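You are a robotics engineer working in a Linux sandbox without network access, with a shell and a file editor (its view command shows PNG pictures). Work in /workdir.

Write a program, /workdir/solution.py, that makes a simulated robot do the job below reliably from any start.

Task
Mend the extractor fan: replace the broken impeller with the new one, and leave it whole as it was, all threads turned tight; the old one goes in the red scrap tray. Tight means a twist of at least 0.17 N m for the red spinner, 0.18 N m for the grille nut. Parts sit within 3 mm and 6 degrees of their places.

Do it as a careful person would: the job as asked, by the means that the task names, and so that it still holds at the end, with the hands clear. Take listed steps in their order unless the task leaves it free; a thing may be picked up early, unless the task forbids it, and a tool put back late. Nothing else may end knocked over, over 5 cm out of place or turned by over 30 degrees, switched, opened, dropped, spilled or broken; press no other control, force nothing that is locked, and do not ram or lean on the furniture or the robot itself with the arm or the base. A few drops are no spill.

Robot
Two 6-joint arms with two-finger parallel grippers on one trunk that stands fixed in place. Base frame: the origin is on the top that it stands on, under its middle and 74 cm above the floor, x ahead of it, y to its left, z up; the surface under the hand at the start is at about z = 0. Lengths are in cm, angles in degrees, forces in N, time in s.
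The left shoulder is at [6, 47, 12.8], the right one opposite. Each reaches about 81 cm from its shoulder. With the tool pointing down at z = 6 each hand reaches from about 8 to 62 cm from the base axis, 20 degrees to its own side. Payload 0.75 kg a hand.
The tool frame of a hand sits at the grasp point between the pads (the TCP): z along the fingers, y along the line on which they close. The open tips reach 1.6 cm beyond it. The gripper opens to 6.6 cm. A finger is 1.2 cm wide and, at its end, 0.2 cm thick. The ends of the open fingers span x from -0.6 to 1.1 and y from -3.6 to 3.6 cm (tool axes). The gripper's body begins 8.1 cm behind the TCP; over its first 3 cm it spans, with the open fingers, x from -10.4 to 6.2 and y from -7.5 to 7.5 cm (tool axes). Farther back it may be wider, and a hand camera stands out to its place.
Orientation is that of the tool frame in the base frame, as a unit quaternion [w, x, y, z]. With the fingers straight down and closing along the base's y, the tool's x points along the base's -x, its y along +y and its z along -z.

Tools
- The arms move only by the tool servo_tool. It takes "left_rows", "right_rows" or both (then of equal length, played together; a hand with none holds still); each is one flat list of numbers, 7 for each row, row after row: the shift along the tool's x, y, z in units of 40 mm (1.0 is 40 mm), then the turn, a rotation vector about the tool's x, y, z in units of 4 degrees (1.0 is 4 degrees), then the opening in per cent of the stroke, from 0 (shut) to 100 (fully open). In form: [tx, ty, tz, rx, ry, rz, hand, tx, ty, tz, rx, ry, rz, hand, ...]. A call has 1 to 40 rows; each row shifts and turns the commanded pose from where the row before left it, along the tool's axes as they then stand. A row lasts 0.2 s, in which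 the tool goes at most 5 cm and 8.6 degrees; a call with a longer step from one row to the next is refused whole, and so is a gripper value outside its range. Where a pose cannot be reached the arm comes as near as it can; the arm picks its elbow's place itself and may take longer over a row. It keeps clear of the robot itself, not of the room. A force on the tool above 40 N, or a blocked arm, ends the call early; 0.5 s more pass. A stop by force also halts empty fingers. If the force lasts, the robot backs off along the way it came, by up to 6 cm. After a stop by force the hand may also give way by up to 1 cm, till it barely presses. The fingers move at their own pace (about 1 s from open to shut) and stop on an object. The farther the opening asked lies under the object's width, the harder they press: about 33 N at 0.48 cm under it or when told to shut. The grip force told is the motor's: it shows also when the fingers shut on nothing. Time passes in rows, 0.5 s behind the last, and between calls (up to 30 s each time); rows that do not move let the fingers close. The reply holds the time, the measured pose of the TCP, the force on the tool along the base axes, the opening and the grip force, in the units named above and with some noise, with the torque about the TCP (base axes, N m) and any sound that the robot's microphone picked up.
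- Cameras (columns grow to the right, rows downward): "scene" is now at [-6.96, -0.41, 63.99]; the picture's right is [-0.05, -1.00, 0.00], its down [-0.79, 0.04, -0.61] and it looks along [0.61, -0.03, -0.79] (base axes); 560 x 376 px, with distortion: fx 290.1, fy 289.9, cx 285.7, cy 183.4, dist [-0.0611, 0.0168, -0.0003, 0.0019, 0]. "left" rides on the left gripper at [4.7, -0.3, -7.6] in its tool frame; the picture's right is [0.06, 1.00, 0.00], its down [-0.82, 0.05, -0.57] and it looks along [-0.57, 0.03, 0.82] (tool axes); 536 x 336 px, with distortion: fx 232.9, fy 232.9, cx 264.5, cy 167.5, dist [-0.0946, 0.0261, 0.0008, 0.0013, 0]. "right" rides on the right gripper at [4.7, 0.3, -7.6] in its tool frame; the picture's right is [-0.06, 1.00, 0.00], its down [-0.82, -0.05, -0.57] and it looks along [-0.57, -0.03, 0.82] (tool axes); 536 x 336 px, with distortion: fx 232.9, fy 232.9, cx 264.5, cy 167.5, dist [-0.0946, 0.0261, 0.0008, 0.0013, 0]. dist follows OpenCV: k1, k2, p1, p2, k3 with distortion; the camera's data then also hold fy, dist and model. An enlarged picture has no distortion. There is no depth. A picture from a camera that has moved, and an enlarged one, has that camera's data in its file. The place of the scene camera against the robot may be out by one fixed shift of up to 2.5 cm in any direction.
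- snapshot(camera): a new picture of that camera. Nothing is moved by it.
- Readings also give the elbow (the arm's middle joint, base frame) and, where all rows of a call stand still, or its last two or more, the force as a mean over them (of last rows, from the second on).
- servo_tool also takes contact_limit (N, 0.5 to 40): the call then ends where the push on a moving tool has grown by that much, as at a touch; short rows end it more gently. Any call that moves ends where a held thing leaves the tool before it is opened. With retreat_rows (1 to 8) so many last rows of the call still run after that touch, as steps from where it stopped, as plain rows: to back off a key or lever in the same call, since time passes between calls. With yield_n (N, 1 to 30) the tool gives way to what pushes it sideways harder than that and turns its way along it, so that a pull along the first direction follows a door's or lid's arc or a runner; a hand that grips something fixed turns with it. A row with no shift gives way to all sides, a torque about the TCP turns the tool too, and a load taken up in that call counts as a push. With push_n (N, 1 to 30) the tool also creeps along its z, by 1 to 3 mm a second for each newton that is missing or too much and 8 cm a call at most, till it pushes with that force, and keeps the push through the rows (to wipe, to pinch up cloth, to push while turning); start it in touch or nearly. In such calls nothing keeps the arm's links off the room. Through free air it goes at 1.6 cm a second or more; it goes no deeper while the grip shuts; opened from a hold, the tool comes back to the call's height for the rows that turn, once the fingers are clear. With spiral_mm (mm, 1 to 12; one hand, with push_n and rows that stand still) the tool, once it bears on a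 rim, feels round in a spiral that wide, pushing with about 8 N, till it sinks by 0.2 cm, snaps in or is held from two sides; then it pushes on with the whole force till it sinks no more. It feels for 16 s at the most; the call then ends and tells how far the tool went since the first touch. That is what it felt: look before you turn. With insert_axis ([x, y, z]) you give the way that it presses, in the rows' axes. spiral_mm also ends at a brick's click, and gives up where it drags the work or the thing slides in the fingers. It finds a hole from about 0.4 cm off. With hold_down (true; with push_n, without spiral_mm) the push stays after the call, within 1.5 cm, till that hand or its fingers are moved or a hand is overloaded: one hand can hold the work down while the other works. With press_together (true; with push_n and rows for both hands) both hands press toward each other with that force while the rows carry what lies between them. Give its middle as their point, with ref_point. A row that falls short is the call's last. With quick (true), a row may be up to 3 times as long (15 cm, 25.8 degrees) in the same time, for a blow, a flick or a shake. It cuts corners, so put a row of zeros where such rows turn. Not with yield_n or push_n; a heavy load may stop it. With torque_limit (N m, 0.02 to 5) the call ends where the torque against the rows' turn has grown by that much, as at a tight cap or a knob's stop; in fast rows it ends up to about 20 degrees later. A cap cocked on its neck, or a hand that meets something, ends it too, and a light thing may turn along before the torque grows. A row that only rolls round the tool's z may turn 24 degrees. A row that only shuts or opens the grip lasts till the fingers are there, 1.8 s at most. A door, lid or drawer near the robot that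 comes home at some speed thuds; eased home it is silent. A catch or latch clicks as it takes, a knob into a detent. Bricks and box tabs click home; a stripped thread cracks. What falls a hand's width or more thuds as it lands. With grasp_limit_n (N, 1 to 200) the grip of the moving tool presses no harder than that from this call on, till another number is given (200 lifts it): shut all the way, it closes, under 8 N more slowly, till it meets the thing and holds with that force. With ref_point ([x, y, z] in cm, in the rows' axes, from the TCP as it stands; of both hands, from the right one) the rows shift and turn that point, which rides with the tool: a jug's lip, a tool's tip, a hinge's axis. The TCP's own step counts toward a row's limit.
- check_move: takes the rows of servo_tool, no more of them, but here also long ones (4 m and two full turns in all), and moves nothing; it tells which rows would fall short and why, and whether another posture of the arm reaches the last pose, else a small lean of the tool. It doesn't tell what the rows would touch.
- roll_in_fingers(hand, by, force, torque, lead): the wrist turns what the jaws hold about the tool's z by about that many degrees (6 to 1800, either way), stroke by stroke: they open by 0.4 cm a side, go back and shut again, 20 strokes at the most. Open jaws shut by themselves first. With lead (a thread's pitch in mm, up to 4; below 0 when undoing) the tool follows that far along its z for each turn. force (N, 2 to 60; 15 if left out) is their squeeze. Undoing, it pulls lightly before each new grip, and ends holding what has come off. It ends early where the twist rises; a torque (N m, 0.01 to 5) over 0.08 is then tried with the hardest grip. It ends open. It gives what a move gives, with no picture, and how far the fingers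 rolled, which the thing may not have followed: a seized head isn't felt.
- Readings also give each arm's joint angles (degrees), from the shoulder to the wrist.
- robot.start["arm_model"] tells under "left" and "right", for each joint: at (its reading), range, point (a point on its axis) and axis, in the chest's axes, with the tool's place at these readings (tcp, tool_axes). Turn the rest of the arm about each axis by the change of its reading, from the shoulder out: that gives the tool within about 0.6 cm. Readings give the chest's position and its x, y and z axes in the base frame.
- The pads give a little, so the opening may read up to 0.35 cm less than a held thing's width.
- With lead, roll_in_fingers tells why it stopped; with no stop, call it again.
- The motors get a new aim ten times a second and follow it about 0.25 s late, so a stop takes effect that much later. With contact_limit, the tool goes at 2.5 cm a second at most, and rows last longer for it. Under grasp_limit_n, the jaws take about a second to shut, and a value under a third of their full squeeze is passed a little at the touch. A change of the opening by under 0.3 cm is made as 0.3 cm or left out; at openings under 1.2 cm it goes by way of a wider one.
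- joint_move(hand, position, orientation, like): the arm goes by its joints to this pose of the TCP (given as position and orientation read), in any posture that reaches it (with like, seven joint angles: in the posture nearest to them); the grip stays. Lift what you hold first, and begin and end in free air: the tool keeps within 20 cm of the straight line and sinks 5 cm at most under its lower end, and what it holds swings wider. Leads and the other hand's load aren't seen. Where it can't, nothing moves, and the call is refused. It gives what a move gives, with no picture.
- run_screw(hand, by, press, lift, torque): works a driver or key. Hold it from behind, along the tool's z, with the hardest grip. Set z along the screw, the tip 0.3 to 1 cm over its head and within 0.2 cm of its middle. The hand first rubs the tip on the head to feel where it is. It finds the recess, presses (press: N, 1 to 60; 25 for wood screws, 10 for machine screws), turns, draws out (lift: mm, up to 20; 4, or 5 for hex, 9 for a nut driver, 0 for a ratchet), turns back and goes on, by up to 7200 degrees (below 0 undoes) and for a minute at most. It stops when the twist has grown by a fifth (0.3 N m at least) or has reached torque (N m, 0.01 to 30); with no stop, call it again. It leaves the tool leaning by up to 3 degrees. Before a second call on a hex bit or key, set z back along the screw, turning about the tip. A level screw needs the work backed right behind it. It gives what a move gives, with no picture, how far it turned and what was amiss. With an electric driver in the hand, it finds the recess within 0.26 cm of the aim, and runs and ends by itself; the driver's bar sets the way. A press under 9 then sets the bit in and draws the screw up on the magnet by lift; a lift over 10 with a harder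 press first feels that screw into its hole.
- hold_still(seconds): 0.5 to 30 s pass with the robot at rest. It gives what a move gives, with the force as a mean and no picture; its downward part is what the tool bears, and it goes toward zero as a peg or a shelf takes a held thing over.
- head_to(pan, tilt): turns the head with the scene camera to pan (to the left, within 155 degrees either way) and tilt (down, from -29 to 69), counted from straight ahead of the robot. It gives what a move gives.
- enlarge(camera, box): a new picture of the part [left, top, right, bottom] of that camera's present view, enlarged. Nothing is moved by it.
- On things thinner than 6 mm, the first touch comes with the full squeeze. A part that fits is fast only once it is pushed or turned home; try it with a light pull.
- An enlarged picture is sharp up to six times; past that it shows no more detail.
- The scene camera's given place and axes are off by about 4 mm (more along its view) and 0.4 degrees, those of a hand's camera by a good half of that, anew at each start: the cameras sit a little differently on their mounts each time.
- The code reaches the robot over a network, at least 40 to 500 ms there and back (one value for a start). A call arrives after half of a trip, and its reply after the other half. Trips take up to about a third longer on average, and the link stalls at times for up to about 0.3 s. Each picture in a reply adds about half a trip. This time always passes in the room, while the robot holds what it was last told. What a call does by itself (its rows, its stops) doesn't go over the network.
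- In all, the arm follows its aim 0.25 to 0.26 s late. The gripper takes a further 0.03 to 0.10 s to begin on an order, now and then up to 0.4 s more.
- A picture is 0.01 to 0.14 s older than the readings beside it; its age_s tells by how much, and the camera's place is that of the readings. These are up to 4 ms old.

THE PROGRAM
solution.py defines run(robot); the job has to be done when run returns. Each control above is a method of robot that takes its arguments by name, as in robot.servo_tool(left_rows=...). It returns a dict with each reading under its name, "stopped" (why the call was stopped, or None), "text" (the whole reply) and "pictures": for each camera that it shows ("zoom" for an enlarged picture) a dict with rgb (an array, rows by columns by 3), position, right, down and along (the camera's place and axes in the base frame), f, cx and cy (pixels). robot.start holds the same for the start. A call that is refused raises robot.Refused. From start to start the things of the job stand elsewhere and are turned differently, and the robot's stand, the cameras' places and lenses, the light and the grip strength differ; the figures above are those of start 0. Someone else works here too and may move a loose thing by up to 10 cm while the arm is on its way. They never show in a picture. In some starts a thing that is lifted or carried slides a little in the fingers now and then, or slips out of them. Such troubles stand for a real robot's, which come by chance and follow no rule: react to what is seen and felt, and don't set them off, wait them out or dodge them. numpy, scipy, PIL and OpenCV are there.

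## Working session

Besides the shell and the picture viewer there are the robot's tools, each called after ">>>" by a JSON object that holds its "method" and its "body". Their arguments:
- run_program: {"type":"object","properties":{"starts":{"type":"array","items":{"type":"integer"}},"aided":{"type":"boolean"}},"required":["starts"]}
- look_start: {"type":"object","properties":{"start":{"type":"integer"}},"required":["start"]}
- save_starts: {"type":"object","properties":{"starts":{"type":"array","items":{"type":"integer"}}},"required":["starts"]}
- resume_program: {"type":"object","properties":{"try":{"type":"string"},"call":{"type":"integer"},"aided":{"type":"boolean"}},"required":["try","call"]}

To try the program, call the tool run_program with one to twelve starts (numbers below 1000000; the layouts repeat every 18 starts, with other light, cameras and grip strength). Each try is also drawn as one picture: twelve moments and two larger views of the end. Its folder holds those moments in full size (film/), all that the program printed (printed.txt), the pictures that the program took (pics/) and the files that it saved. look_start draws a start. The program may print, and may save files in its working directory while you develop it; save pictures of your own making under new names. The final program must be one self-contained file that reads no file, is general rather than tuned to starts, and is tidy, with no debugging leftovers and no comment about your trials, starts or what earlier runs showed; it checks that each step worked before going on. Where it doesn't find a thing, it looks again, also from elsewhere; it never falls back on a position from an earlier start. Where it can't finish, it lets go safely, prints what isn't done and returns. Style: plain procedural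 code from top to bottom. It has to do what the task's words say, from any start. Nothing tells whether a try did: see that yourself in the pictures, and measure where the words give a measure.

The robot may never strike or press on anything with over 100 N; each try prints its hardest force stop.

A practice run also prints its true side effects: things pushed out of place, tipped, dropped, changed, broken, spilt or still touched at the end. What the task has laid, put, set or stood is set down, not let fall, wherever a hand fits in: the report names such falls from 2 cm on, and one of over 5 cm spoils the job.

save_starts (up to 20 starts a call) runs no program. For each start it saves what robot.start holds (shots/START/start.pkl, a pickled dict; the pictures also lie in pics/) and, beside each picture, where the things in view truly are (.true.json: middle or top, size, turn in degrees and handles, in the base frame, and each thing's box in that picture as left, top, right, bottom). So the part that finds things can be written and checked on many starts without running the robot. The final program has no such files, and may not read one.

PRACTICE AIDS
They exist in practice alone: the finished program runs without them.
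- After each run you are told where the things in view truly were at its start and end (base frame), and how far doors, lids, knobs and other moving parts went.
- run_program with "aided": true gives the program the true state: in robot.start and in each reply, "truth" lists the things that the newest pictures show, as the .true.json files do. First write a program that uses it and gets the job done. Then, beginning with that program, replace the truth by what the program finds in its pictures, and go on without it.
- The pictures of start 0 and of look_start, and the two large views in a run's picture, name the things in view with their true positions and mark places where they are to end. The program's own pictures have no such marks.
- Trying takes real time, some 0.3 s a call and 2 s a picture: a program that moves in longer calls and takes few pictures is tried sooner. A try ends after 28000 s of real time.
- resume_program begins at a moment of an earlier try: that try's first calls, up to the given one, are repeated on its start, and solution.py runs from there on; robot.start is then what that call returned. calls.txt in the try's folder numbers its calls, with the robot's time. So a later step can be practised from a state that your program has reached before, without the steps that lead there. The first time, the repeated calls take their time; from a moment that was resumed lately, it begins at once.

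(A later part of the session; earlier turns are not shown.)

```bash
cd /workdir && grep SWEEP runs/021_start7/log.txt | cut -c1-900; echo; grep SWEEP runs/021_start2/log.txt | cut -c1-900; cat dev/e9.py
```

```text
106 SWEEP nut initial loosen gap 2.3 F 0.5 2:-0.20 4:-0.21 6:-0.20 8:-0.19 10:-0.16 11:-0.21 14:-0.18 17:-0.20 19:-0.19 20:-0.16 22:-0.21 24:-0.18 27:-0.15 29:-0.16 32:-0.16 36:-0.15 40:-0.17 45:-0.12 49:-0.18 53:-0.15 58:-0.16 62:-0.16 67:-0.12 71:-0.10 75:-0.10 80:-0.07 84:-0.08 89:-0.06
146 SWEEP nut retighten gap 2.3 F -2.2 86:0.10 81:0.08 76:0.06 72:0.03 68:0.03 64:0.04 59:0.03 55:0.02 51:0.05 46:0.10 42:0.10 38:0.07 34:0.09 31:0.10 29:0.07 27:0.11 25:0.12 23:0.07 21:0.09 19:0.11 17:0.09 15:0.08 13:0.13 10:0.11 8:0.13 6:0.13 4:0.11 2:0.12 -2:0.18 -5:0.15 -8:0.12 -11:0.20 -14:0.17 -17:0.26 -20:0.20 -23:0.16 -26:0.16 -29:0.22 -32:0.23 -35:0.15
364 SWEEP nut tighten gap 2.5 F -0.3 102:0.09 98:0.05 94:0.09 90:0.03 86:0.12 82:0.10 78:0.14 74:0.03 70:0.06 66:0.09 62:0.08 58:0.05 54:0.09 50:0.08 46:0.08 42:0.11 38:0.13 34:0.07 30:0.13 26:0.19 22:0.15 18:0.13 14:0.17 10:0.20 7:0.21
397 SWEEP nut tighten gap 2.3 F -0.2 3:0.15 -1:0.20 -5:0.21 -9:0.20 -13:0.18 -17:0.19 -21:0.23 -25:0.28 -29:0.26 -32:0.22 -37:0.28 -39:0.21 -43:0.22 -46:0.31 -48:0.26 -50:0.26 -51:0.23 -53:0.18 -54:0.27 -54:0.21 -55:0.14 -55:0.00 -55:0.28 -58:0.23 -62:0.30
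429 SWEEP nut tighten gap 2.3 F 0.8 -61:0.12 -62:0.18 -64:0.23 -67:0.23 -70:0.28 -74:0.28 -78:0.28 -81:0.33 -85:0.39 -87:0.34 -91:0.39 -93:0.40 -96:0.19 -99:0.33 -102:0.42 -104:0.33 -107:0.29 -109:0.43 -111:0.31 -114:0.33 -115:0.32 -116:0.15 -117:0.28 -117:0.30 -118:0.29
452 SWEEP nut tighten gap 2.42 F 0.5 -119:0.25 -119:0.25 -119:0.06 -119:0.07 -119:0.14 -120:0.34 -121:0.33 -124:0.32 -126:0.33 -128:0.42 -130:0.50 -131:0.37 -134:0.26 -136:0.40 -137:0.46 -137:0.31 -138:0.53
484 SWEEP nut loosen gap 2.34 F 2.3 -136:-0.04 -136:-0.04 -135:-0.16 -134:-0.28 -132:-0.28 -128:-0.18 -124:-0.21 -121:-0.16 -117:-0.20 -113:-0.20 -109:-0.18 -105:-0.13 -101:-0.19 -98:-0.19 -95:-0.22 -91:-0.13 -87:-0.21 -83:-0.15 -79:-0.24 -75:-0.15 -70:-0.19 -67:-0.25 -62:-0.20 -58:-0.19
512 SWEEP nut loosen gap 2.3 F 0.2 -56:-0.12 -52:-0.25 -49:-0.22 -45:-0.18 -41:-0.16 -37:-0.15 -33:-0.14 -29:-0.16 -25:-0.14 -21:-0.13 -17:-0.11 -13:-0.17 -9:-0.14 -5:-0.17 -1:-0.13 3:-0.13 7:-0.12 11:-0.17 15:-0.12 19:-0.14 23:-0.17 27:-0.15 31:-0.14 35:-0.12
797 SWEEP spinner press 12 gap 2.22 F 13.7 2:-0.19 4:-0.17 6:-0.14 8:-0.14 10:-0.11 12:-0.09 14:-0.13 16:-0.10 18:-0.11 20:-0.09 22:-0.10 24:-0.13 27:-0.05 29:-0.12 31:-0.09 33:-0.05 35:-0.14 37:-0.06 39:-0.06 41:-0.06
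834 SWEEP spinner press 12 gap 2.11 F 11.6 40:0.11 38:0.08 36:0.09 35:0.09 32:0.08 31:0.15 29:0.10 27:0.10 25:0.13 23:0.08 21:0.03 20:0.17 18:0.06 16:0.17 14:0.13 13:0.16 11:0.19 9:0.17 7:0.22 7:0.18 7:0.09 7:0.14 7:0.13 6:0.18 5:0.15 4:0.26 2:0.28 1:0.24 -1:0.27 -2:0.25
873 SWEEP spinner press 6 gap 2.26 F 7.6 -1:-0.20 1:-0.20 3:-0.18 5:-0.18 7:-0.14 9:-0.14 11:-0.18 13:-0.13 15:-0.15 17:-0.12 19:-0.11 21:-0.09 23:-0.09 25:-0.11 27:-0.10 30:-0.08 31:-0.13 33:-0.07 36:-0.04 38:-0.07 40:-0.10 42:-0.04 44:-0.08 46:-0.09 48:-0.08 50:-0.11 52:-0.07 54:-0.06 56:-0.08 58:-0.08
910 SWEEP spinner press 6 gap 2.15 F 7.8 57:0.12 55:0.15 53:0.11 51:0.10 49:0.14 47:0.12 45:0.13 43:0.06 41:0.12 39:0.15 36:0.11 35:0.13 33:0.11 31:0.10 29:0.12 26:0.09 24:0.16 23:0.11 20:0.06 19:0.15 16:0.14 15:0.15 13:0.13 10:0.14 9:0.15 7:0.18 5:0.19 3:0.29 1:0.28 0:0.26
945 SWEEP spinner press 20 gap 2.22 F 20.3 1:-0.19 3:-0.16 5:-0.13 7:-0.09 9:-0.11 11:-0.06 13:-0.10 15:-0.11 17:-0.07 19:-0.05 21:-0.10 23:-0.08 25:-0.07 27:-0.09 29:-0.08 32:-0.08 34:-0.10 36:-0.12 38:-0.02 41:-0.06 43:-0.06 44:-0.07 47:-0.06 48:-0.06 51:-0.06 53:-0.08 55:-0.04 57:-0.07 59:-0.05 61:-0.07
987 SWEEP spinner press 20 gap 2.15 F 20.0 59:0.15 57:0.15 55:0.13 53:0.15 51:0.12 49:0.18 46:0.13 44:0.16 42:0.14 40:0.16 38:0.13 36:0.10 34:0.15 32:0.18 30:0.16 28:0.12 26:0.18 24:0.14 22:0.12 20:0.14 18:0.20 16:0.16 14:0.15 12:0.20 10:0.23 8:0.21 6:0.22 4:0.26 2:0.26 0:0.31 -2:0.31 -3:0.34 -5:0.38 -7:0.39 -9:0.40 -9:0.41

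105 SWEEP nut initial loosen gap 0.0 F 2.7 -2:-0.05 -2:-0.05 -2:-0.02 -2:-0.09 -2:-0.06 -2:-0.10 -2:-0.07 -2:-0.06 -2:-0.04 -2:-0.09 -2:-0.11 -2:-0.08 -2:-0.07 -2:-0.08 -2:-0.07 -2:-0.07 -2:-0.09 -2:-0.05 -2:-0.06 -2:-0.09 -2:-0.10 -2:-0.06 -2:-0.06 -2:-0.10 -2:-0.10 -2:-0.06 -2:-0.05 -2:-0.05
145 SWEEP nut retighten gap 0.0 F -0.7 -2:0.11 -2:0.05 -2:0.09 -2:0.05 -2:0.04 -2:0.06 -2:0.07 -2:0.08 -2:0.09 -2:0.08 -2:0.06 -2:0.06 -2:0.05 -2:0.05 -2:0.07 -2:0.05 -2:0.08 -2:0.11 -2:0.08 -2:0.09 -2:0.17 -2:0.12 -2:0.08 -2:0.06 -2:0.11 -2:0.05 -2:0.10 -2:0.09 -2:0.11 -2:0.10 -2:0.12 -1:0.06 -1:0.10 -1:0.07 -1:0.07 -1:0.05 -1:0.09 -1:0.10 -1:0.05 -1:0.05
364 SWEEP nut tighten gap 2.33 F 0.3 144:0.06 139:0.08 135:0.11 131:0.13 127:0.14 122:0.15 119:0.09 114:0.08 110:0.11 106:0.08 102:0.11 98:0.09 94:0.07 90:0.14 86:0.12 82:0.15 78:0.11 74:0.17 70:0.17 65:0.18 62:0.21 58:0.19 53:0.16 50:0.20 46:0.13
397 SWEEP nut tighten gap 2.36 F 1.6 45:0.10 44:0.27 40:0.23 36:0.21 32:0.22 28:0.20 25:0.17 21:0.24 17:0.23 13:0.26 9:0.27 6:0.32 3:0.29 -1:0.33 -4:0.28 -8:0.28 -12:0.31 -16:0.22 -20:0.44 -23:0.26 -27:0.28 -31:0.31 -34:0.29 -37:0.31 -39:0.38
428 SWEEP nut tighten gap 2.11 F -0.3 -40:0.39 -41:0.30 -44:0.22 -47:0.40 -48:0.47 -50:0.38 -52:0.34 -55:0.33 -57:0.30 -59:0.29 -61:0.33 -63:0.31 -65:0.29 -65:0.33 -66:0.28 -67:0.29 -68:0.36 -70:0.32 -71:0.29 -74:0.39 -76:0.42 -79:0.36 -82:0.40 -84:0.46 -87:0.43
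441 SWEEP nut tighten gap 2.36 F -0.6 -88:0.10 -89:0.27 -90:0.31 -92:0.49 -93:0.56
473 SWEEP nut loosen gap 2.42 F 0.1 -89:-0.26 -87:-0.44 -84:-0.13 -81:-0.20 -78:-0.18 -74:-0.21 -71:-0.15 -68:-0.20 -65:-0.18 -61:-0.21 -59:-0.19 -55:-0.24 -52:-0.28 -49:-0.26 -45:-0.09 -44:-0.28 -42:-0.17 -39:-0.06 -37:-0.16 -34:-0.14 -30:-0.16 -26:-0.13 -22:-0.15 -18:-0.12
505 SWEEP nut loosen gap 2.29 F 5.4 -15:-0.15 -13:-0.15 -10:-0.14 -8:-0.20 -6:-0.19 -4:-0.18 -2:-0.17 0:-0.17 1:-0.16 1:-0.20 1:-0.10 2:-0.15 5:-0.18 9:-0.16 13:-0.17 17:-0.15 21:-0.14 25:-0.17 29:-0.13 33:-0.14 37:-0.17 41:-0.20 45:-0.20 49:-0.16
def sweep(hand, thing, steps, limit=0.55, tag=''):
    out = []
    for by in steps:
        roll(hand, by, rate=2.1, pause=2)
        o = truth(thing.name, tool(hand)[:3, 3]); h = truth('housing')
        out.append('%d:%.2f' % (wrap(o['yaw'] - h['yaw']) if o and h else 999, S.now[hand + '_moment'][2]))
        if abs(S.now[hand + '_moment'][2]) > limit: break
    log('SWEEP', tag, 'gap', gap(hand), 'F', S.now[hand + '_wrist_force'][2], ' '.join(out))
    return abs(S.now[hand + '_moment'][2]) > limit
def run(robot):
    robot = Rec(robot)
    try:
        get_ready(robot); S.todo = [(s.__name__, t) for s, t in steps()]; S.k = 0; log('=====', 0, 'x')
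        hand, nut = 'left', S.todo[0][1]
        face(nut); reach_round(hand, nut); roll_to(hand, -75); steady(); grip_knob(hand, nut)
        sweep(hand, nut, [-2] * 15 + [-4] * 13, tag='nut initial loosen')
        sweep(hand, nut, [4] * 13 + [2] * 15 + [3] * 12, 0.5, tag='nut retighten')
        stay(hand, opening_for(nut), 3); unsteady()
        take(hand, nut); mount(hand, nut); reach_round(hand, nut)
        for by in [310] * 6 + [250]:
            roll_to(hand, -155); grip_knob(hand, nut); press(hand, 3.0); roll(hand, by); stay(hand, opening_for(nut), 3); nut.rise = max(0, nut.rise - by / 3600)
        roll_to(hand, -160); steady()
        for k in range(4):
            roll_to(hand, -160); grip_knob(hand, nut)
            if sweep(hand, nut, [4] * 25, 0.5, tag='nut tighten'): break
            stay(hand, opening_for(nut), 3)
        for k in range(2):
            stay(hand, opening_for(nut), 3); roll_to(hand, -60); grip_knob(hand, nut)
            sweep(hand, nut, [-4] * 24, tag='nut loosen')
        stay(hand, opening_for(nut), 3); unsteady(); release(hand, nut); nut.tight = False
        for name, thing in S.todo[:4]: remove(thing)
        S.k = 4; checkpoint('04')
        sp = S.spinner; reach_round(hand, sp)
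        for force, moves in ((12, [-2] * 20), (12, [2] * 30), (6, [-2] * 30), (6, [2] * 30), (20, [-2] * 30), (20, [2] * 36)):
            roll_to(hand, -100); grip_knob(hand, sp); press(hand, force)
            sweep(hand, sp, moves, 0.55, tag='spinner press %d' % force); stay(hand, opening_for(sp), 3)
    except Exception:
        log(traceback.format_exc()); print(traceback.format_exc()[-500:])
```

```bash
cd /workdir && cat parts/a_head.py parts/b_arm.py
```

```text
"""Replaces the extractor fan's impeller.  Lengths are in cm, angles in degrees."""
from types import SimpleNamespace

import cv2
import numpy as np
from scipy.spatial.transform import Rotation

HANDS = ('left', 'right')
SIDE = {'left': 1, 'right': -1}
OTHER = {'left': 'right', 'right': 'left'}
JOINTS = [0, 1, 3, 4, 5, 6]           # the entries of a joint list that are real joints
STROKE = 6.6                          # full opening of a gripper
TIP = 1.5                             # the finger tips beyond the TCP
WRIST = 20.0                          # the wrist's middle behind the TCP
REACH = 59.3                          # shoulder to wrist, short of a stretched arm
STICTION = np.array([0.32, 0.5, 0.45, 0.15, 0.15, 0.3])     # how far a joint rests behind its command
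STIFFNESS = np.array([1.5, 3.9, 3.0, 1.5, 1.5, 0.3])        # N m per degree
SLOT = {'left': slice(0, 12), 'right': slice(12, 24), 'scene': slice(24, 30), 'fan': slice(30, 33)}
UP = np.array([0.0, 0.0, 1.0])

S = SimpleNamespace()                 # all that is known about the robot and the work


class Trouble(Exception):
    """A step could not be done."""


class Dropped(Trouble):
    """A thing has slipped out of the fingers."""


# ---------------------------------------------------------------- poses

def rot(vector):
    return cv2.Rodrigues(np.radians(np.asarray(vector, float)))[0]


def rotvec(R):
    return np.degrees(Rotation.from_matrix(R).as_rotvec())


def frame(p=(0, 0, 0), R=None):
    T = np.eye(4)
    T[:3, 3] = p
    if R is not None:
        T[:3, :3] = R
    return T


def level(x, y, z, yaw):
    return frame((x, y, z), rot([0, 0, yaw]))


def twist(v):
    return frame(v[:3], rot(v[3:]))


def untwist(T):
    return np.r_[T[:3, 3], rotvec(T[:3, :3])]


def inv(T):
    return frame(-T[:3, :3].T @ T[:3, 3], T[:3, :3].T)


def apply(T, points):
    return np.asarray(points, float) @ T[:3, :3].T + T[:3, 3]


def miss(goal, T):
    """Shift and turn from T to goal, in the base axes."""
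    return np.r_[goal[:3, 3] - T[:3, 3], rotvec(goal[:3, :3] @ T[:3, :3].T)]


def yaw_of(T):
    """Heading of a level thing, or of a hand that points down."""
    return np.degrees(np.arctan2(-T[0, 1], T[1, 1]))


def heading(v):
    return np.degrees(np.arctan2(v[1], v[0]))


def tilt_of(T):
    return np.degrees(np.arccos(min(1.0, abs(T[2, 2]))))


def wrap(angle, period=360.0):
    return (angle + period / 2) % period - period / 2


def down(p, yaw):
    """The tool at p with the fingers straight down."""
    return frame(p, rot([0, 0, yaw]) @ np.diag([-1.0, 1.0, -1.0]))


def raised(T, dz):
    return frame((0, 0, dz)) @ T


def unit(v):
    return np.asarray(v, float) / np.linalg.norm(v)


def jacobian(function, size, step=0.01):
    base = function(np.zeros(size))
    return np.stack([(function(e * step) - base) / step for e in np.eye(size)], -1)


# ---------------------------------------------------------------- the arms

def forward(hand, q):
    """Tool pose and Jacobian at these joint angles."""
    arm = S.arm[hand]
    T, axes, points = np.eye(4), [], []
    for axis, point, angle in zip(arm.axes, arm.points, q - arm.zero):
        axes.append(T[:3, :3] @ axis)
        points.append(apply(T, point))
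        R = rot(axis * angle)
        T = T @ frame(point - R @ point, R)
    T = T @ arm.tool
    return T, np.vstack([np.radians(np.cross(axes, T[:3, 3] - points)).T, np.transpose(axes)])


def inverse(hand, goal, q):
    """Joint angles near q that put the tool at goal, or None."""
    for _ in range(40):
        T, J = forward(hand, q)
        error = miss(goal, T)
        if np.abs(error).max() < 1e-3:
            return q
        step = np.linalg.solve(J.T @ J + 1e-6 * np.eye(6), J.T @ error)
        q = q + step / max(1.0, np.abs(step).max() / 15)
    return None


def stretch(hand, T):
    return np.linalg.norm(T[:3, 3] - WRIST * T[:3, 2] - S.arm[hand].points[1])


def posture(hand, goal):
    """True joint angles for a true tool pose, or None if the arm can't take it."""
    arm = S.arm[hand]
    if stretch(hand, goal) > REACH:
        return None
    towards = goal[:3, 3] - WRIST * goal[:3, 2] - arm.points[1]
    q = np.array([-SIDE[hand] * np.degrees(np.arctan2(towards[1], towards[0])), 10, 90, 0, 80, 0.0])
    T = forward(hand, q)[0]
    q[5] = np.sign(forward(hand, q)[1][3:, 5] @ T[:3, 2]) * rotvec(T[:3, :3].T @ goal[:3, :3])[2]
    q = inverse(hand, goal, q)
    if q is None:
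        return None
    q[5] = wrap(q[5] - offsets(hand)[5]) + offsets(hand)[5]
    read = q - offsets(hand)
    return q if np.all(read > arm.limits[:, 0] + 3) and np.all(read < arm.limits[:, 1] - 3) else None


def offsets(hand):
    """True minus read joint angles, as calibrated."""
    return S.x[SLOT[hand]][:6]


def tool(hand):
    """Where the tool truly is."""
    return forward(hand, S.arm[hand].q + offsets(hand))[0]


def gap(hand):
    return S.now[hand + '_finger_gap']


def note(reply):
    """Takes in a reply's readings; the pose refines the coarsely rounded joint angles."""
    S.now = reply
    for hand in HANDS:
        w, x, y, z = reply[hand + '_orientation']
        read = frame(reply[hand + '_position'], Rotation.from_quat([x, y, z, w]).as_matrix())
        q = np.array(reply[hand + '_joint angles'])[JOINTS]
        T, J = forward(hand, q)
        weight = 1 / np.array([0.012] * 3 + [0.06] * 3)
        A = np.vstack([J * weight[:, None], np.eye(6) / 0.035])
        S.arm[hand].q = q + np.linalg.lstsq(A, np.r_[miss(read, T) * weight, np.zeros(6)], rcond=None)[0]
    return reply


def anchor(hand):
    """After a stop the command lies where the arm is."""
    arm = S.arm[hand]
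    arm.command, arm.aim = arm.q.copy(), arm.q.copy()
    arm.ahead, arm.behind = STICTION.copy(), -STICTION


def setup_arms(start):
    S.arm = {}
    chest = np.array(start['chest position'])
    for hand in HANDS:
        model = start['arm_model'][hand]
        T = frame(model['tcp'] + chest, Rotation.from_matrix(np.transpose(model['tool_axes'])).as_matrix())
        axes, points = [unit(model['axis'][j]) for j in JOINTS], np.array(model['point'])[JOINTS] + chest
        axes[5], points[5] = T[:3, 2] * np.sign(axes[5] @ T[:3, 2]), T[:3, 3]      # the last joint rolls the tool
        S.arm[hand] = SimpleNamespace(axes=axes, points=points, zero=np.array(model['at'])[JOINTS], tool=T,
                                      limits=np.array(model['range'])[JOINTS], opening=STROKE, held=None)
    note(start)
    for hand in HANDS:
        anchor(hand)
        S.arm[hand].mount = inv(forward(hand, S.arm[hand].q)[0]) @ read_pose(start['pictures'][hand])


def play(hand, commands, opening=None, **options):
    """Sends joint commands as rows.  False if the call was cut short."""
    arm = S.arm[hand]
    if opening is not None:
        arm.opening = float(np.clip(opening, 0, STROKE))
    steps, q = [], arm.command
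    for goal in commands:
        step = untwist(inv(forward(hand, q)[0]) @ forward(hand, goal)[0])
        rolling = np.abs((goal - q)[:5]).max() < 1e-9
        parts = int(max(np.linalg.norm(step[:3]) / 4.5, np.linalg.norm(step[3:]) / (23 if rolling else 8))) + 1
        steps += [q + (goal - q) * (k + 1) / parts for k in range(parts)]
        q = goal
    for first in range(0, len(steps), 40):
        rows, T = [], forward(hand, arm.command)[0]
        for q in steps[first:first + 40]:
            following = forward(hand, q)[0]
            rows += [round(float(v), 6) for v in untwist(inv(T) @ following) / 4] + [100 * arm.opening / STROKE]
            T = following
        reply = note(S.robot.servo_tool(**{hand + '_rows': rows}, **options))
        arm.command = q.copy()
        cut_short = reply['stopped'] or 'out of reach' in reply['text']
        if cut_short:
            anchor(hand)
        if arm.held and gap(hand) < arm.held.kind.width - 0.6:
            raise Dropped
        if cut_short:
            return False
    return True


def follow(hand, path, opening=None, free=True, **options):
    """Runs through read joint angles, leading each joint by the lag that its friction causes.
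    In free air that lag is learnt."""
    arm = S.arm[hand]
    before, last, way, commands = arm.q, arm.q, np.zeros(6), []
    for q in path:
        moving = np.abs(q - last) > 0.03
        way, last = np.where(moving, np.sign(q - last), way), np.where(moving, q, last)
        commands.append(q + np.where(way > 0, arm.ahead, np.where(way < 0, arm.behind, (arm.ahead + arm.behind) / 2)))
    if not play(hand, commands + commands[-1:], opening, **options):
        return False
    arm.aim = path[-1]
    if not free:
        return True
    lag = arm.command - arm.q
    wanted = np.where(way > 0, arm.ahead, arm.behind)
    change = np.clip(lag - wanted, -0.4, 0.4) * np.abs(way)
    far = np.abs(path[-1] - before) > 3
    arm.ahead = arm.ahead + change * np.where(way > 0, 0.85, 0.5 * far)
    arm.behind = arm.behind + change * np.where(way < 0, 0.85, 0.5 * far)
    middle = (arm.ahead + arm.behind) / 2
    half = np.clip((arm.ahead - arm.behind) / 2, 0.4 * STICTION, 2.0 * STICTION)
    arm.ahead, arm.behind = middle + half, middle - half
    return True


def line(hand, goal, start=None, step=2.5):
    """Read joint angles along a straight line to a true pose."""
    first = S.arm[hand].q + offsets(hand) if start is None else start + offsets(hand)
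    last = posture(hand, goal)
    if last is None:
        raise Trouble('the %s hand cannot reach %s' % (hand, np.round(goal[:3, 3])))
    p = forward(hand, first)[0][:3, 3]
    count = int(max(np.linalg.norm(goal[:3, 3] - p) / step, np.abs(last - first).max() / 7)) + 1
    path = []
    for share in (np.arange(count) + 1) / count:
        q = first + (last - first) * share
        on_line = inverse(hand, frame(p + (goal[:3, 3] - p) * share, forward(hand, q)[0][:3, :3]), q)
        path.append((q if on_line is None else on_line) - offsets(hand))
    return path


def move(hand, *goals, opening=None, step=2.5):
    path = []
    for goal in goals:
        path += line(hand, goal, path[-1] if path else None, step)
    if not follow(hand, path, opening):
        raise Trouble('the %s arm was stopped: %s' % (hand, S.now['stopped'] or 'out of reach'))


def settle(hand, goal, within=0.05, height=0.12, tries=8):
    """Trims the pose in free air; the smallest errors are left to the wrist, which sticks least."""
    arm = S.arm[hand]
    weight = 1 / np.array([within, within, height, 0.5, 0.5, 0.35])
    for _ in range(tries):
        T, J = forward(hand, arm.q + offsets(hand))
        error = miss(goal, T)
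        if np.abs(error * weight).max() < 1 and np.linalg.norm(error[:2]) < within:
            return True
        used = (np.abs(np.linalg.solve(J, error)) > [0.09, 0.12, 0.15, 0, 0, 0.1])
        step = np.zeros(6)
        step[used] = np.linalg.lstsq(J[:, used] * weight[:, None], error * weight, rcond=None)[0]
        follow(hand, [arm.q + step])
    return False


def stay(hand, opening=None, rows=2, **options):
    """Stands at the last aim, with the command in the middle of the friction band; sets the opening."""
    arm = S.arm[hand]
    play(hand, [arm.aim + (arm.ahead + arm.behind) / 2] * rows, opening, **options)


def roll(hand, by, opening=None, rate=22.0, pause=0, **options):
    """Turns the wrist alone, clockwise as seen from above, and pauses for so many rows."""
    arm = S.arm[hand]
    turn = np.r_[np.zeros(5), -SIDE[hand] * by]
    count = int(abs(by) / rate) + 1
    arm.aim = arm.aim + turn
    return play(hand, [arm.command + turn * min(1, (k + 1) / count) for k in range(count + pause)], opening, **options)


def press(hand, force, rows=4):
    """Leans straight down on what the tool touches, by commanding the joints beyond it."""
    arm = S.arm[hand]
    torque = -force * forward(hand, arm.q + offsets(hand))[1][2] * 0.01 / np.radians(1)
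    first, last = arm.command, arm.aim + (arm.ahead + arm.behind) / 2 + torque / STIFFNESS
    return play(hand, [first + (last - first) * (k + 1) / rows for k in range(rows)])
```

```bash
cd /workdir && cat parts/c_vision.py parts/d_models.py
```

```text
# ---------------------------------------------------------------- pictures

def camera_pose(view, x):
    """The true pose of a picture's camera for the calibration x."""
    own = x[SLOT[view.camera]]
    if view.camera == 'scene':
        return frame(own[:3]) @ view.read @ frame(R=rot(own[3:]))
    return forward(view.camera, view.q + own[:6])[0] @ twist(own[6:]) @ S.arm[view.camera].mount


def read_pose(picture):
    axes = np.transpose([picture['right'], picture['down'], picture['along']])
    return frame(picture['position'], Rotation.from_matrix(axes).as_matrix())


def lens(hand):
    """The pose of a hand's camera in its tool frame."""
    return twist(S.x[SLOT[hand]][6:]) @ S.arm[hand].mount


def make_view(camera, picture):
    view = SimpleNamespace(camera=camera, rgb=picture['rgb'], dist=picture.get('dist'), read=read_pose(picture),
                           focal=np.array([picture['f'], picture.get('fy', picture['f'])]),
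                           centre=np.array([picture['cx'], picture['cy']]),
                           hidden=np.zeros(picture['rgb'].shape[:2], bool), images={})
    if camera != 'scene':
        arm = S.arm[camera]
        view.q, view.gap = inverse(camera, view.read @ inv(arm.mount), arm.q), gap(camera)
        if view.q is None:
            view.q = arm.q
        hide(view, inv(lens(camera)), finger_hulls(view.gap))
    view.pose = camera_pose(view, S.x)
    return view


def look(camera):
    return make_view(camera, S.robot.snapshot(camera=camera)['pictures'][camera])


def closer(view, point, radius):
    """An enlarged picture of what lies round a point of this view."""
    rows, columns = view.hidden.shape
    half = radius * view.focal[0] / max(apply(inv(view.pose), point)[2], 3)
    half = np.clip(half, rows / 12, rows / 2 - 1) * np.array([columns / rows, 1])
    middle = np.clip(project(view, point), half, [columns, rows] - half)
    box = [int(v) for v in np.r_[middle - half, middle + half]]
    return make_view(view.camera, S.robot.enlarge(camera=view.camera, box=box)['pictures']['zoom'])


def pixels(view, points):
    """Camera-frame points to pixels."""
    z = np.maximum(points[..., 2], 0.5)
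    x, y = points[..., 0] / z, points[..., 1] / z
    if view.dist is not None:
        k1, k2, p1, p2, _ = view.dist
        r2 = np.minimum(x * x + y * y, 2.5)
        s = 1 + k1 * r2 + k2 * r2 * r2
        x, y = x * s + 2 * p1 * x * y + p2 * (r2 + 2 * x * x), y * s + p1 * (r2 + 2 * y * y) + 2 * p2 * x * y
    return np.stack([x, y], -1) * view.focal + view.centre


def project(view, points):
    return pixels(view, apply(inv(view.pose), points))


def sample(image, uv, how=cv2.INTER_LINEAR):
    uv = np.asarray(uv, np.float32)
    return cv2.remap(image, uv[..., 0], uv[..., 1], how, borderMode=cv2.BORDER_REPLICATE)


def image_of(view, channel):
    """The picture in colour with its shadows lifted, or one colour's strength as darkness."""
    if channel not in view.images:
        rgb = cv2.GaussianBlur(view.rgb.astype(np.float32), (0, 0), 0.6 if view.dist is not None else 1.0)
        if channel == 'plain':
            image = 255 * ((rgb + 8) / 263) ** 0.7
        else:
            r, g, b = np.moveaxis(rgb / (rgb.sum(2, keepdims=True) + 30), 2, 0)
            strength = {'red': r - np.maximum(g, b), 'blue': b - r, 'tan': np.minimum(r, g + 0.05) - b}[channel]
            image = np.dstack([-300 * strength] * 3)
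        view.images[channel] = np.ascontiguousarray(image, np.float32)
    return view.images[channel]


def finger_hulls(opening):
    """Generous outlines of the two fingers in the tool frame."""
    y = opening / 2
    return [np.array([[-0.35, y - 0.1, 1.7], [0.9, y - 0.1, 1.7], [0.9, y + 0.4, 1.7], [-0.35, y + 0.4, 1.7],
                      [-1.4, y - 0.1, -4], [1.7, y - 0.1, -4], [2.1, y + 3.4, -4], [-1.4, y + 3.4, -4],
                      [0.9, y + 4.5, -3.3], [-1.8, y - 0.1, -7], [-1.8, y + 4.5, -7]]) * [1, side, 1]
            for side in (1, -1)]


def hide(view, M, hulls, margin=2):
    """Marks what these convex bodies cover; M takes them to the camera frame."""
    covered = np.zeros(view.hidden.shape, np.uint8)
    for hull in hulls:
        cv2.fillConvexPoly(covered, cv2.convexHull(np.round(pixels(view, apply(M, hull))).astype(np.int32)), 1)
    view.hidden = view.hidden | (cv2.dilate(covered, np.ones((2 * margin + 1,) * 2, np.uint8)) > 0)


def visible(view, uv):
    rows, columns = view.hidden.shape
    at = np.clip(np.round(uv).astype(int), 0, [columns - 1, rows - 1])
    return np.all((uv > 3) & (uv < [columns - 4, rows - 4]), -1) & ~view.hidden[at[..., 1], at[..., 0]]


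# ---------------------------------------------------------------- fitting edge models
# A model is a function of the eye's place that gives rows of edge samples: the place, the edge's
# direction, and the direction of its darker side, which is zero where either side may be darker.

def straight(a, b, dark=(0, 0, 0), step=0.25):
    a, b = np.array(a, float), np.array(b, float)
    count = max(1, int(np.linalg.norm(b - a) / step))
    places = a + np.outer((np.arange(count) + 0.5) / count, b - a)
    return np.hstack([places, np.tile(np.r_[unit(b - a), dark], (count, 1))])


def circle(radius, z, dark=0, count=60, first=0.0, last=360.0):
    """A level circle or arc; dark is -1 if its inside is the darker side."""
    angle = np.radians(first + (last - first) * (np.arange(count) + 0.5) / count)
    out = np.stack([np.cos(angle), np.sin(angle), 0 * angle], 1)
    return np.hstack([out * radius + [0, 0, z], np.cross([0, 0, 1], out), dark * out])


def edge_pixels(view, M, edges):
    uv = pixels(view, apply(M, edges[:, :3]))
    along = pixels(view, apply(M, edges[:, :3] + 0.02 * edges[:, 3:6])) - uv
    along /= np.linalg.norm(along, axis=1, keepdims=True) + 1e-9
    across = along[:, ::-1] * [-1, 1]
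    dark = pixels(view, apply(M, edges[:, :3] + 0.02 * edges[:, 6:9])) - uv
    return uv, along, across * np.where((across * dark).sum(1) < 0, -1, 1)[:, None]


def find_edges(image, uv, along, across, either, span):
    """Offset and strength of the best step near each sample."""
    offset = np.arange(-span - 1, span + 1.01, 0.5)
    track = uv[:, None] + offset[:, None] * across[:, None]
    profile = sum(sample(image, track + k * along[:, None], cv2.INTER_CUBIC) for k in (-1, 0, 1)) / 3
    fall, offset = profile[:, :-2] - profile[:, 2:], offset[1:-1]
    fall = np.where(either[:, None], np.sqrt(np.square(fall).mean(2)), fall.mean(2))
    peak = (fall[:, 1:-1] >= fall[:, :-2]) & (fall[:, 1:-1] >= fall[:, 2:])
    rated = (fall * np.exp(-0.5 * (offset / span) ** 2))[:, 1:-1]
    i, j = np.arange(len(uv)), np.argmax(np.where(peak, rated, -1e9), 1) + 1
    a, b, c = fall[i, j - 1], fall[i, j], fall[i, j + 1]
    return offset[j] + 0.25 * np.clip((a - c) / np.minimum(a - 2 * b + c, -1e-6), -1, 1), b * peak[i, j - 1]


def refine(view, kind, pose, spread, slack=0.3):
    """Fits a kind's edges to the picture, from a pose that is trusted to within spread
    (along and about its own axes) and whose edges lie within slack of the true ones."""
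    image, prior = image_of(view, kind.channel), np.diag(1 / np.square(spread))
    M = first = inv(view.pose) @ pose
    scale = view.focal[0] / np.linalg.norm(apply(M, [0, 0, kind.height]))
    fine = max(0.8, kind.rough * scale)
    for span in np.geomspace(max(4 * fine, slack * scale), 2.5 * fine, 5):
        edges = kind.edges(inv(M)[:3, 3])
        uv, along, across = edge_pixels(view, M, edges)
        seen = visible(view, uv)
        if seen.sum() < max(12, 0.15 * len(seen)):
            return SimpleNamespace(M=first, pose=pose, share=0.0, seen=0.0)
        edges, uv, along, across = edges[seen], uv[seen], along[seen], across[seen]
        offset, strength = find_edges(image, uv, along, across, ~edges[:, 6:].any(1), span)
        found = strength > kind.faint
        J = jacobian(lambda v: (pixels(view, apply(M @ twist(v), edges[:, :3])) * across).sum(1), 6)
        drift, weight = untwist(inv(M) @ first), found / fine ** 2
        for _ in range(5):
            information = J.T @ (J * weight[:, None])
            step = np.linalg.solve(information + prior, J.T @ (weight * offset) + prior @ drift)
            weight = found / (1 + ((offset - J @ step) / (span / 5)) ** 2) / fine ** 2
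        M = M @ twist(step)
    good = found & (np.abs(offset - J @ step) < fine)
    return SimpleNamespace(M=M, pose=view.pose @ M, share=good.mean(), seen=seen.mean(), information=information,
                           uv=uv, good=good)


def scan(view, kind, middle, reach, yaws=(0,), keep=5):
    """Level poses within reach of middle at which a kind's edges show best, from a picture drawn as seen from above."""
    eye, top = view.pose[:3, 3], middle[2] + kind.height
    pitch = max(kind.grain, 0.7 * np.linalg.norm(eye - [middle[0], middle[1], top]) / view.focal[0])
    inner, border = int(reach / pitch) + 1, int((kind.radius + 0.8 * kind.height) / pitch) + 2
    cells = np.moveaxis(np.mgrid[-inner - border:inner + border + 1, -inner - border:inner + border + 1], 0, -1)
    uv = project(view, np.dstack([middle[:2] + pitch * cells, np.full(cells.shape[:2], top)]))
    density = view.focal[0] * pitch / np.linalg.norm(eye - [middle[0], middle[1], top])
    flat = sample(cv2.GaussianBlur(image_of(view, kind.channel), (0, 0), max(0.6, 0.8 * density)), uv)
    slope = np.stack([cv2.Sobel(flat, -1, 0, 1), cv2.Sobel(flat, -1, 1, 0)], -1) / 8
    slope *= (visible(view, uv) / (np.sqrt(np.square(slope).sum(3).mean(2)) + kind.faint))[..., None, None]
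    gx, gy = slope[..., 0], slope[..., 1]
    fields = [field.mean(2).astype(np.float32) for field in (gx, gy, gx * gx - gy * gy, 2 * gx * gy)]
    guesses = []
    for yaw in yaws:
        T = level(middle[0], middle[1], middle[2], yaw)
        edges = kind.edges(apply(inv(T), eye))
        sight = apply(T, edges[:, :3]) - eye
        at = np.round(((eye + sight * ((top - eye[2]) / sight[:, 2:]))[:, :2] - middle[:2]) / pitch).astype(int)
        dx, dy = (edges[:, 6:9] @ T[:3, :3].T)[:, :2].T
        tx, ty = (edges[:, 3:6] @ T[:3, :3].T)[:, :2].T * ~edges[:, 6:].any(1)
        votes = 0
        for field, weights in zip(fields, (-dx, -dy, ty * ty - tx * tx, -2 * tx * ty)):
            if weights.any():
                kernel = np.zeros((2 * border + 1,) * 2, np.float32)
                np.add.at(kernel, tuple(np.clip(at + border, 0, 2 * border).T), weights)
                votes = votes + cv2.matchTemplate(field, kernel, cv2.TM_CCORR)
        votes = votes / len(edges)
        votes[np.linalg.norm(cells[border:-border, border:-border], axis=2) > inner] = -1
        peaks = np.argwhere(votes >= cv2.dilate(votes, np.ones((7, 7), np.uint8)))
        for cell in peaks[np.argsort(-votes[tuple(peaks.T)])[:keep]]:
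            guesses.append((votes[tuple(cell)], frame(np.r_[pitch * (cell - inner), 0]) @ T))
    return [T for _, T in sorted(guesses, key=lambda guess: -guess[0])[:keep]]


def coloured(view, kind, pose):
    """Whether the thing's top has its kind's colour."""
    uv = project(view, apply(pose, kind.patch))
    uv = uv[visible(view, uv)]
    if kind.colour is None or len(uv) == 0:
        return kind.colour is None
    strength = {name: -np.median(sample(image_of(view, name)[..., 0], uv[None])) / 300 for name in COLOURS}
    if kind.colour == 'black':
        return all(strength[name] < COLOURS[name] for name in COLOURS)
    return strength[kind.colour] > COLOURS[kind.colour]


def search(view, kind, middle, reach, yaws=(0,), spread=(1, 1, 0.2, 0.5, 0.5, 6), heights=(0,), keep=5):
    """The best fit of a kind that stands within reach of middle, or None."""
    fits = [refine(view, kind, guess, spread, 3 * kind.grain)
            for dz in heights for guess in scan(view, kind, np.add(middle, [0, 0, dz]), reach, yaws, keep)]
    fits = [fit for fit in fits if fit.share > kind.enough and coloured(view, kind, fit.pose)]
    return max(fits, key=lambda fit: fit.share ** 3 * fit.seen, default=None)


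# ---------------------------------------------------------------- what the things look like

COLOURS = {'red': 0.2, 'blue': 0.15, 'tan': 0.08}       # from this strength on a thing has the colour


def box(length, width, x=0.0, y=0.0):
    return np.array([[x + a * length / 2, y + b * width / 2, 0] for a, b in ((1, 1), (-1, 1), (-1, -1), (1, -1))])


def disc(radius, x=0.0, y=0.0):
    return circle(radius, 0, count=24)[:, :3] + [x, y, 0]


def polygon_edges(corners, z, step):
    return [straight(a + z * UP, b + z * UP, step=step) for a, b in zip(corners, np.roll(corners, 1, 0))]


def square_edges(eye, half, top, bottom, dark, spared=0.0):
    """A square box's outline: its upper edge, or its lower one where the side shows."""
    edges, end = [], half - 0.3
    for side in (1, -1):
        z = top if side * eye[0] < half else bottom
        edges.append(straight([half * side, -end, z], [half * side, end, z], [side * dark, 0, 0]))
        z = top if side * eye[1] < half else bottom
        edges += [straight([a, half * side, z], [b, half * side, z], [0, side * dark, 0])
                  for a, b in ((-end, -spared), (spared, end))]
    return edges


def slot_edges(eye, z):
    edges = []
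    for x in 0.9356 * np.arange(-6, 7):
        away = 1 if eye[0] < x else -1
        edges += [straight([x - 0.155 * away, 2 * side, z], [x - 0.155 * away, 5 * side, z], [away, 0, 0], 0.5)
                  for side in (1, -1)]
    return edges


def closed_edges(eye):
    return np.vstack(square_edges(eye, 7.5, 9.6, 6.8, 1, 2.5) + slot_edges(eye, 9.59))


def flange_edges(eye):
    return np.vstack(square_edges(eye, 7.5, 7.2, 6.8, 1, 1.0))


def open_edges(eye):
    return np.vstack([flange_edges(eye), circle(4.65, 7.2, -1, 140)])


def grille_edges(eye):
    return np.vstack(square_edges(eye, 7.5, 2.4, 0, 1) + slot_edges(eye, 2.39))


def filter_edges(eye):
    ribs = [straight(np.r_[along * 1.8 + aside, 0.5], np.r_[along * 4.6 + aside, 0.5], step=0.3)
            for along in np.array([[1, 0], [-1, 0], [0, 1], [0, -1]]) for aside in np.outer([0.175, -0.175], along[::-1])]
    return np.vstack([circle(5.48, 0.5, count=80), circle(4.8, 0.5)] + ribs + polygon_edges(box(2.6, 1.3), 1.87, 0.15))


def knob_edges(eye, top, bottom, height, dark):
    """The outline of an upright round thing with these radii."""
    facing = heading(eye)
    return [circle(top, height, dark, 30, facing + 80, facing + 280), circle(bottom, 0, dark, 24, facing - 80, facing + 80)]


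def nut_edges(eye):
    return np.vstack(knob_edges(eye, 1.22, 1.22, 1.4, 0) + [circle(0.3, 1.4, count=16)])


def spinner_edges(eye):
    return np.vstack(knob_edges(eye, 1.15, 1.15, 1.3, -1))


def hub_edges(eye):
    return np.vstack([circle(1.58, 2.6), circle(0.44, 2.6, -1, 30)])


def board_edges(eye):
    return np.vstack(polygon_edges(box(28, 72), 0.75, 0.8))


def tray_edges(eye):
    return np.vstack(square_edges(eye, 6.3, 2.2, 0.6, -1))


def finger_edges(opening):
    edges = []
    for side in (1, -1):
        y = side * opening / 2
        edges += [straight([0, y, TIP], [0.6, y, TIP], [0, side, 0], 0.05),
                  straight([-0.229, y, 1.2], [-0.513, y, -0.5], [1, 0, 0], 0.1),
                  straight([0.846, y + 0.294 * side, 1.3], [1.108, y + 0.954 * side, -0.1], [-1, 0, 0], 0.1)]
    return np.vstack(edges)


def kind_of(edges, outline, height, **more):
    """A kind of thing, with its origin under its middle.

    To see it: the channel that shows its edges, its colour and where it has it (patch), the grain of a search,
    how rough and how faint its edges may be, and the share of them that is enough.
    To handle it: the TCP's height in a grip, the width that is gripped, whether that may be at any heading (round),
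    and how far above its resting place on the fan it meets its stud, shaft or ring (entry).
    To screw it: how far it rises on its thread (travel).
    """
    traits = dict(channel='plain', colour=None, patch=np.zeros((1, 3)), grain=0.15, rough=0.02, faint=4.0, enough=0.7,
                  round=False, travel=0.0, radius=np.linalg.norm(outline, axis=1).max())
    return SimpleNamespace(edges=edges, outline=outline, height=height, **{**traits, **more})


CLOSED_FAN = kind_of(closed_edges, box(15, 15), 9.6)
FILTERED_FAN = kind_of(flange_edges, box(15, 15), 7.2, enough=0.6)
OPEN_FAN = kind_of(open_edges, box(15, 15), 7.2, enough=0.6)
BOARD = kind_of(board_edges, box(28, 72), 0.75, grain=0.35, rough=0.3, enough=0.5)
TRAY = kind_of(tray_edges, box(13, 13), 2.2, channel='red', colour='red', patch=disc(5), grain=0.25, rough=0.25,
               enough=0.6, grip=3.0)
GRILLE = kind_of(grille_edges, box(15, 15), 2.4, enough=0.6, grip=4.2, width=1.72, entry=1.6)
FILTER = kind_of(filter_edges, disc(5.5), 0.5, colour='black', patch=disc(3), rough=0.06, faint=2.0, enough=0.55,
                 grip=2.3, width=1.29, entry=0.5)
NUT = kind_of(nut_edges, disc(1.3), 1.4, colour='black', patch=disc(0.7) + 1.4 * UP, grain=0.1, rough=0.08,
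              round=True, grip=1.8, width=2.4, entry=0.6, travel=0.6)
SPINNER = kind_of(spinner_edges, disc(1.2), 1.5, channel='red', colour='red', patch=disc(0.6) + 1.5 * UP, grain=0.1,
                  rough=0.07, round=True, grip=1.9, width=2.2, entry=0.85, travel=0.33)
OLD_IMPELLER, NEW_IMPELLER = [kind_of(hub_edges, disc(4.4), 2.6, colour=colour, patch=disc(1) + 2.6 * UP, grain=0.1,
                                      rough=0.04, round=True, grip=3.1, width=3.08, entry=3.75)
                              for colour in ('tan', 'blue')]
```

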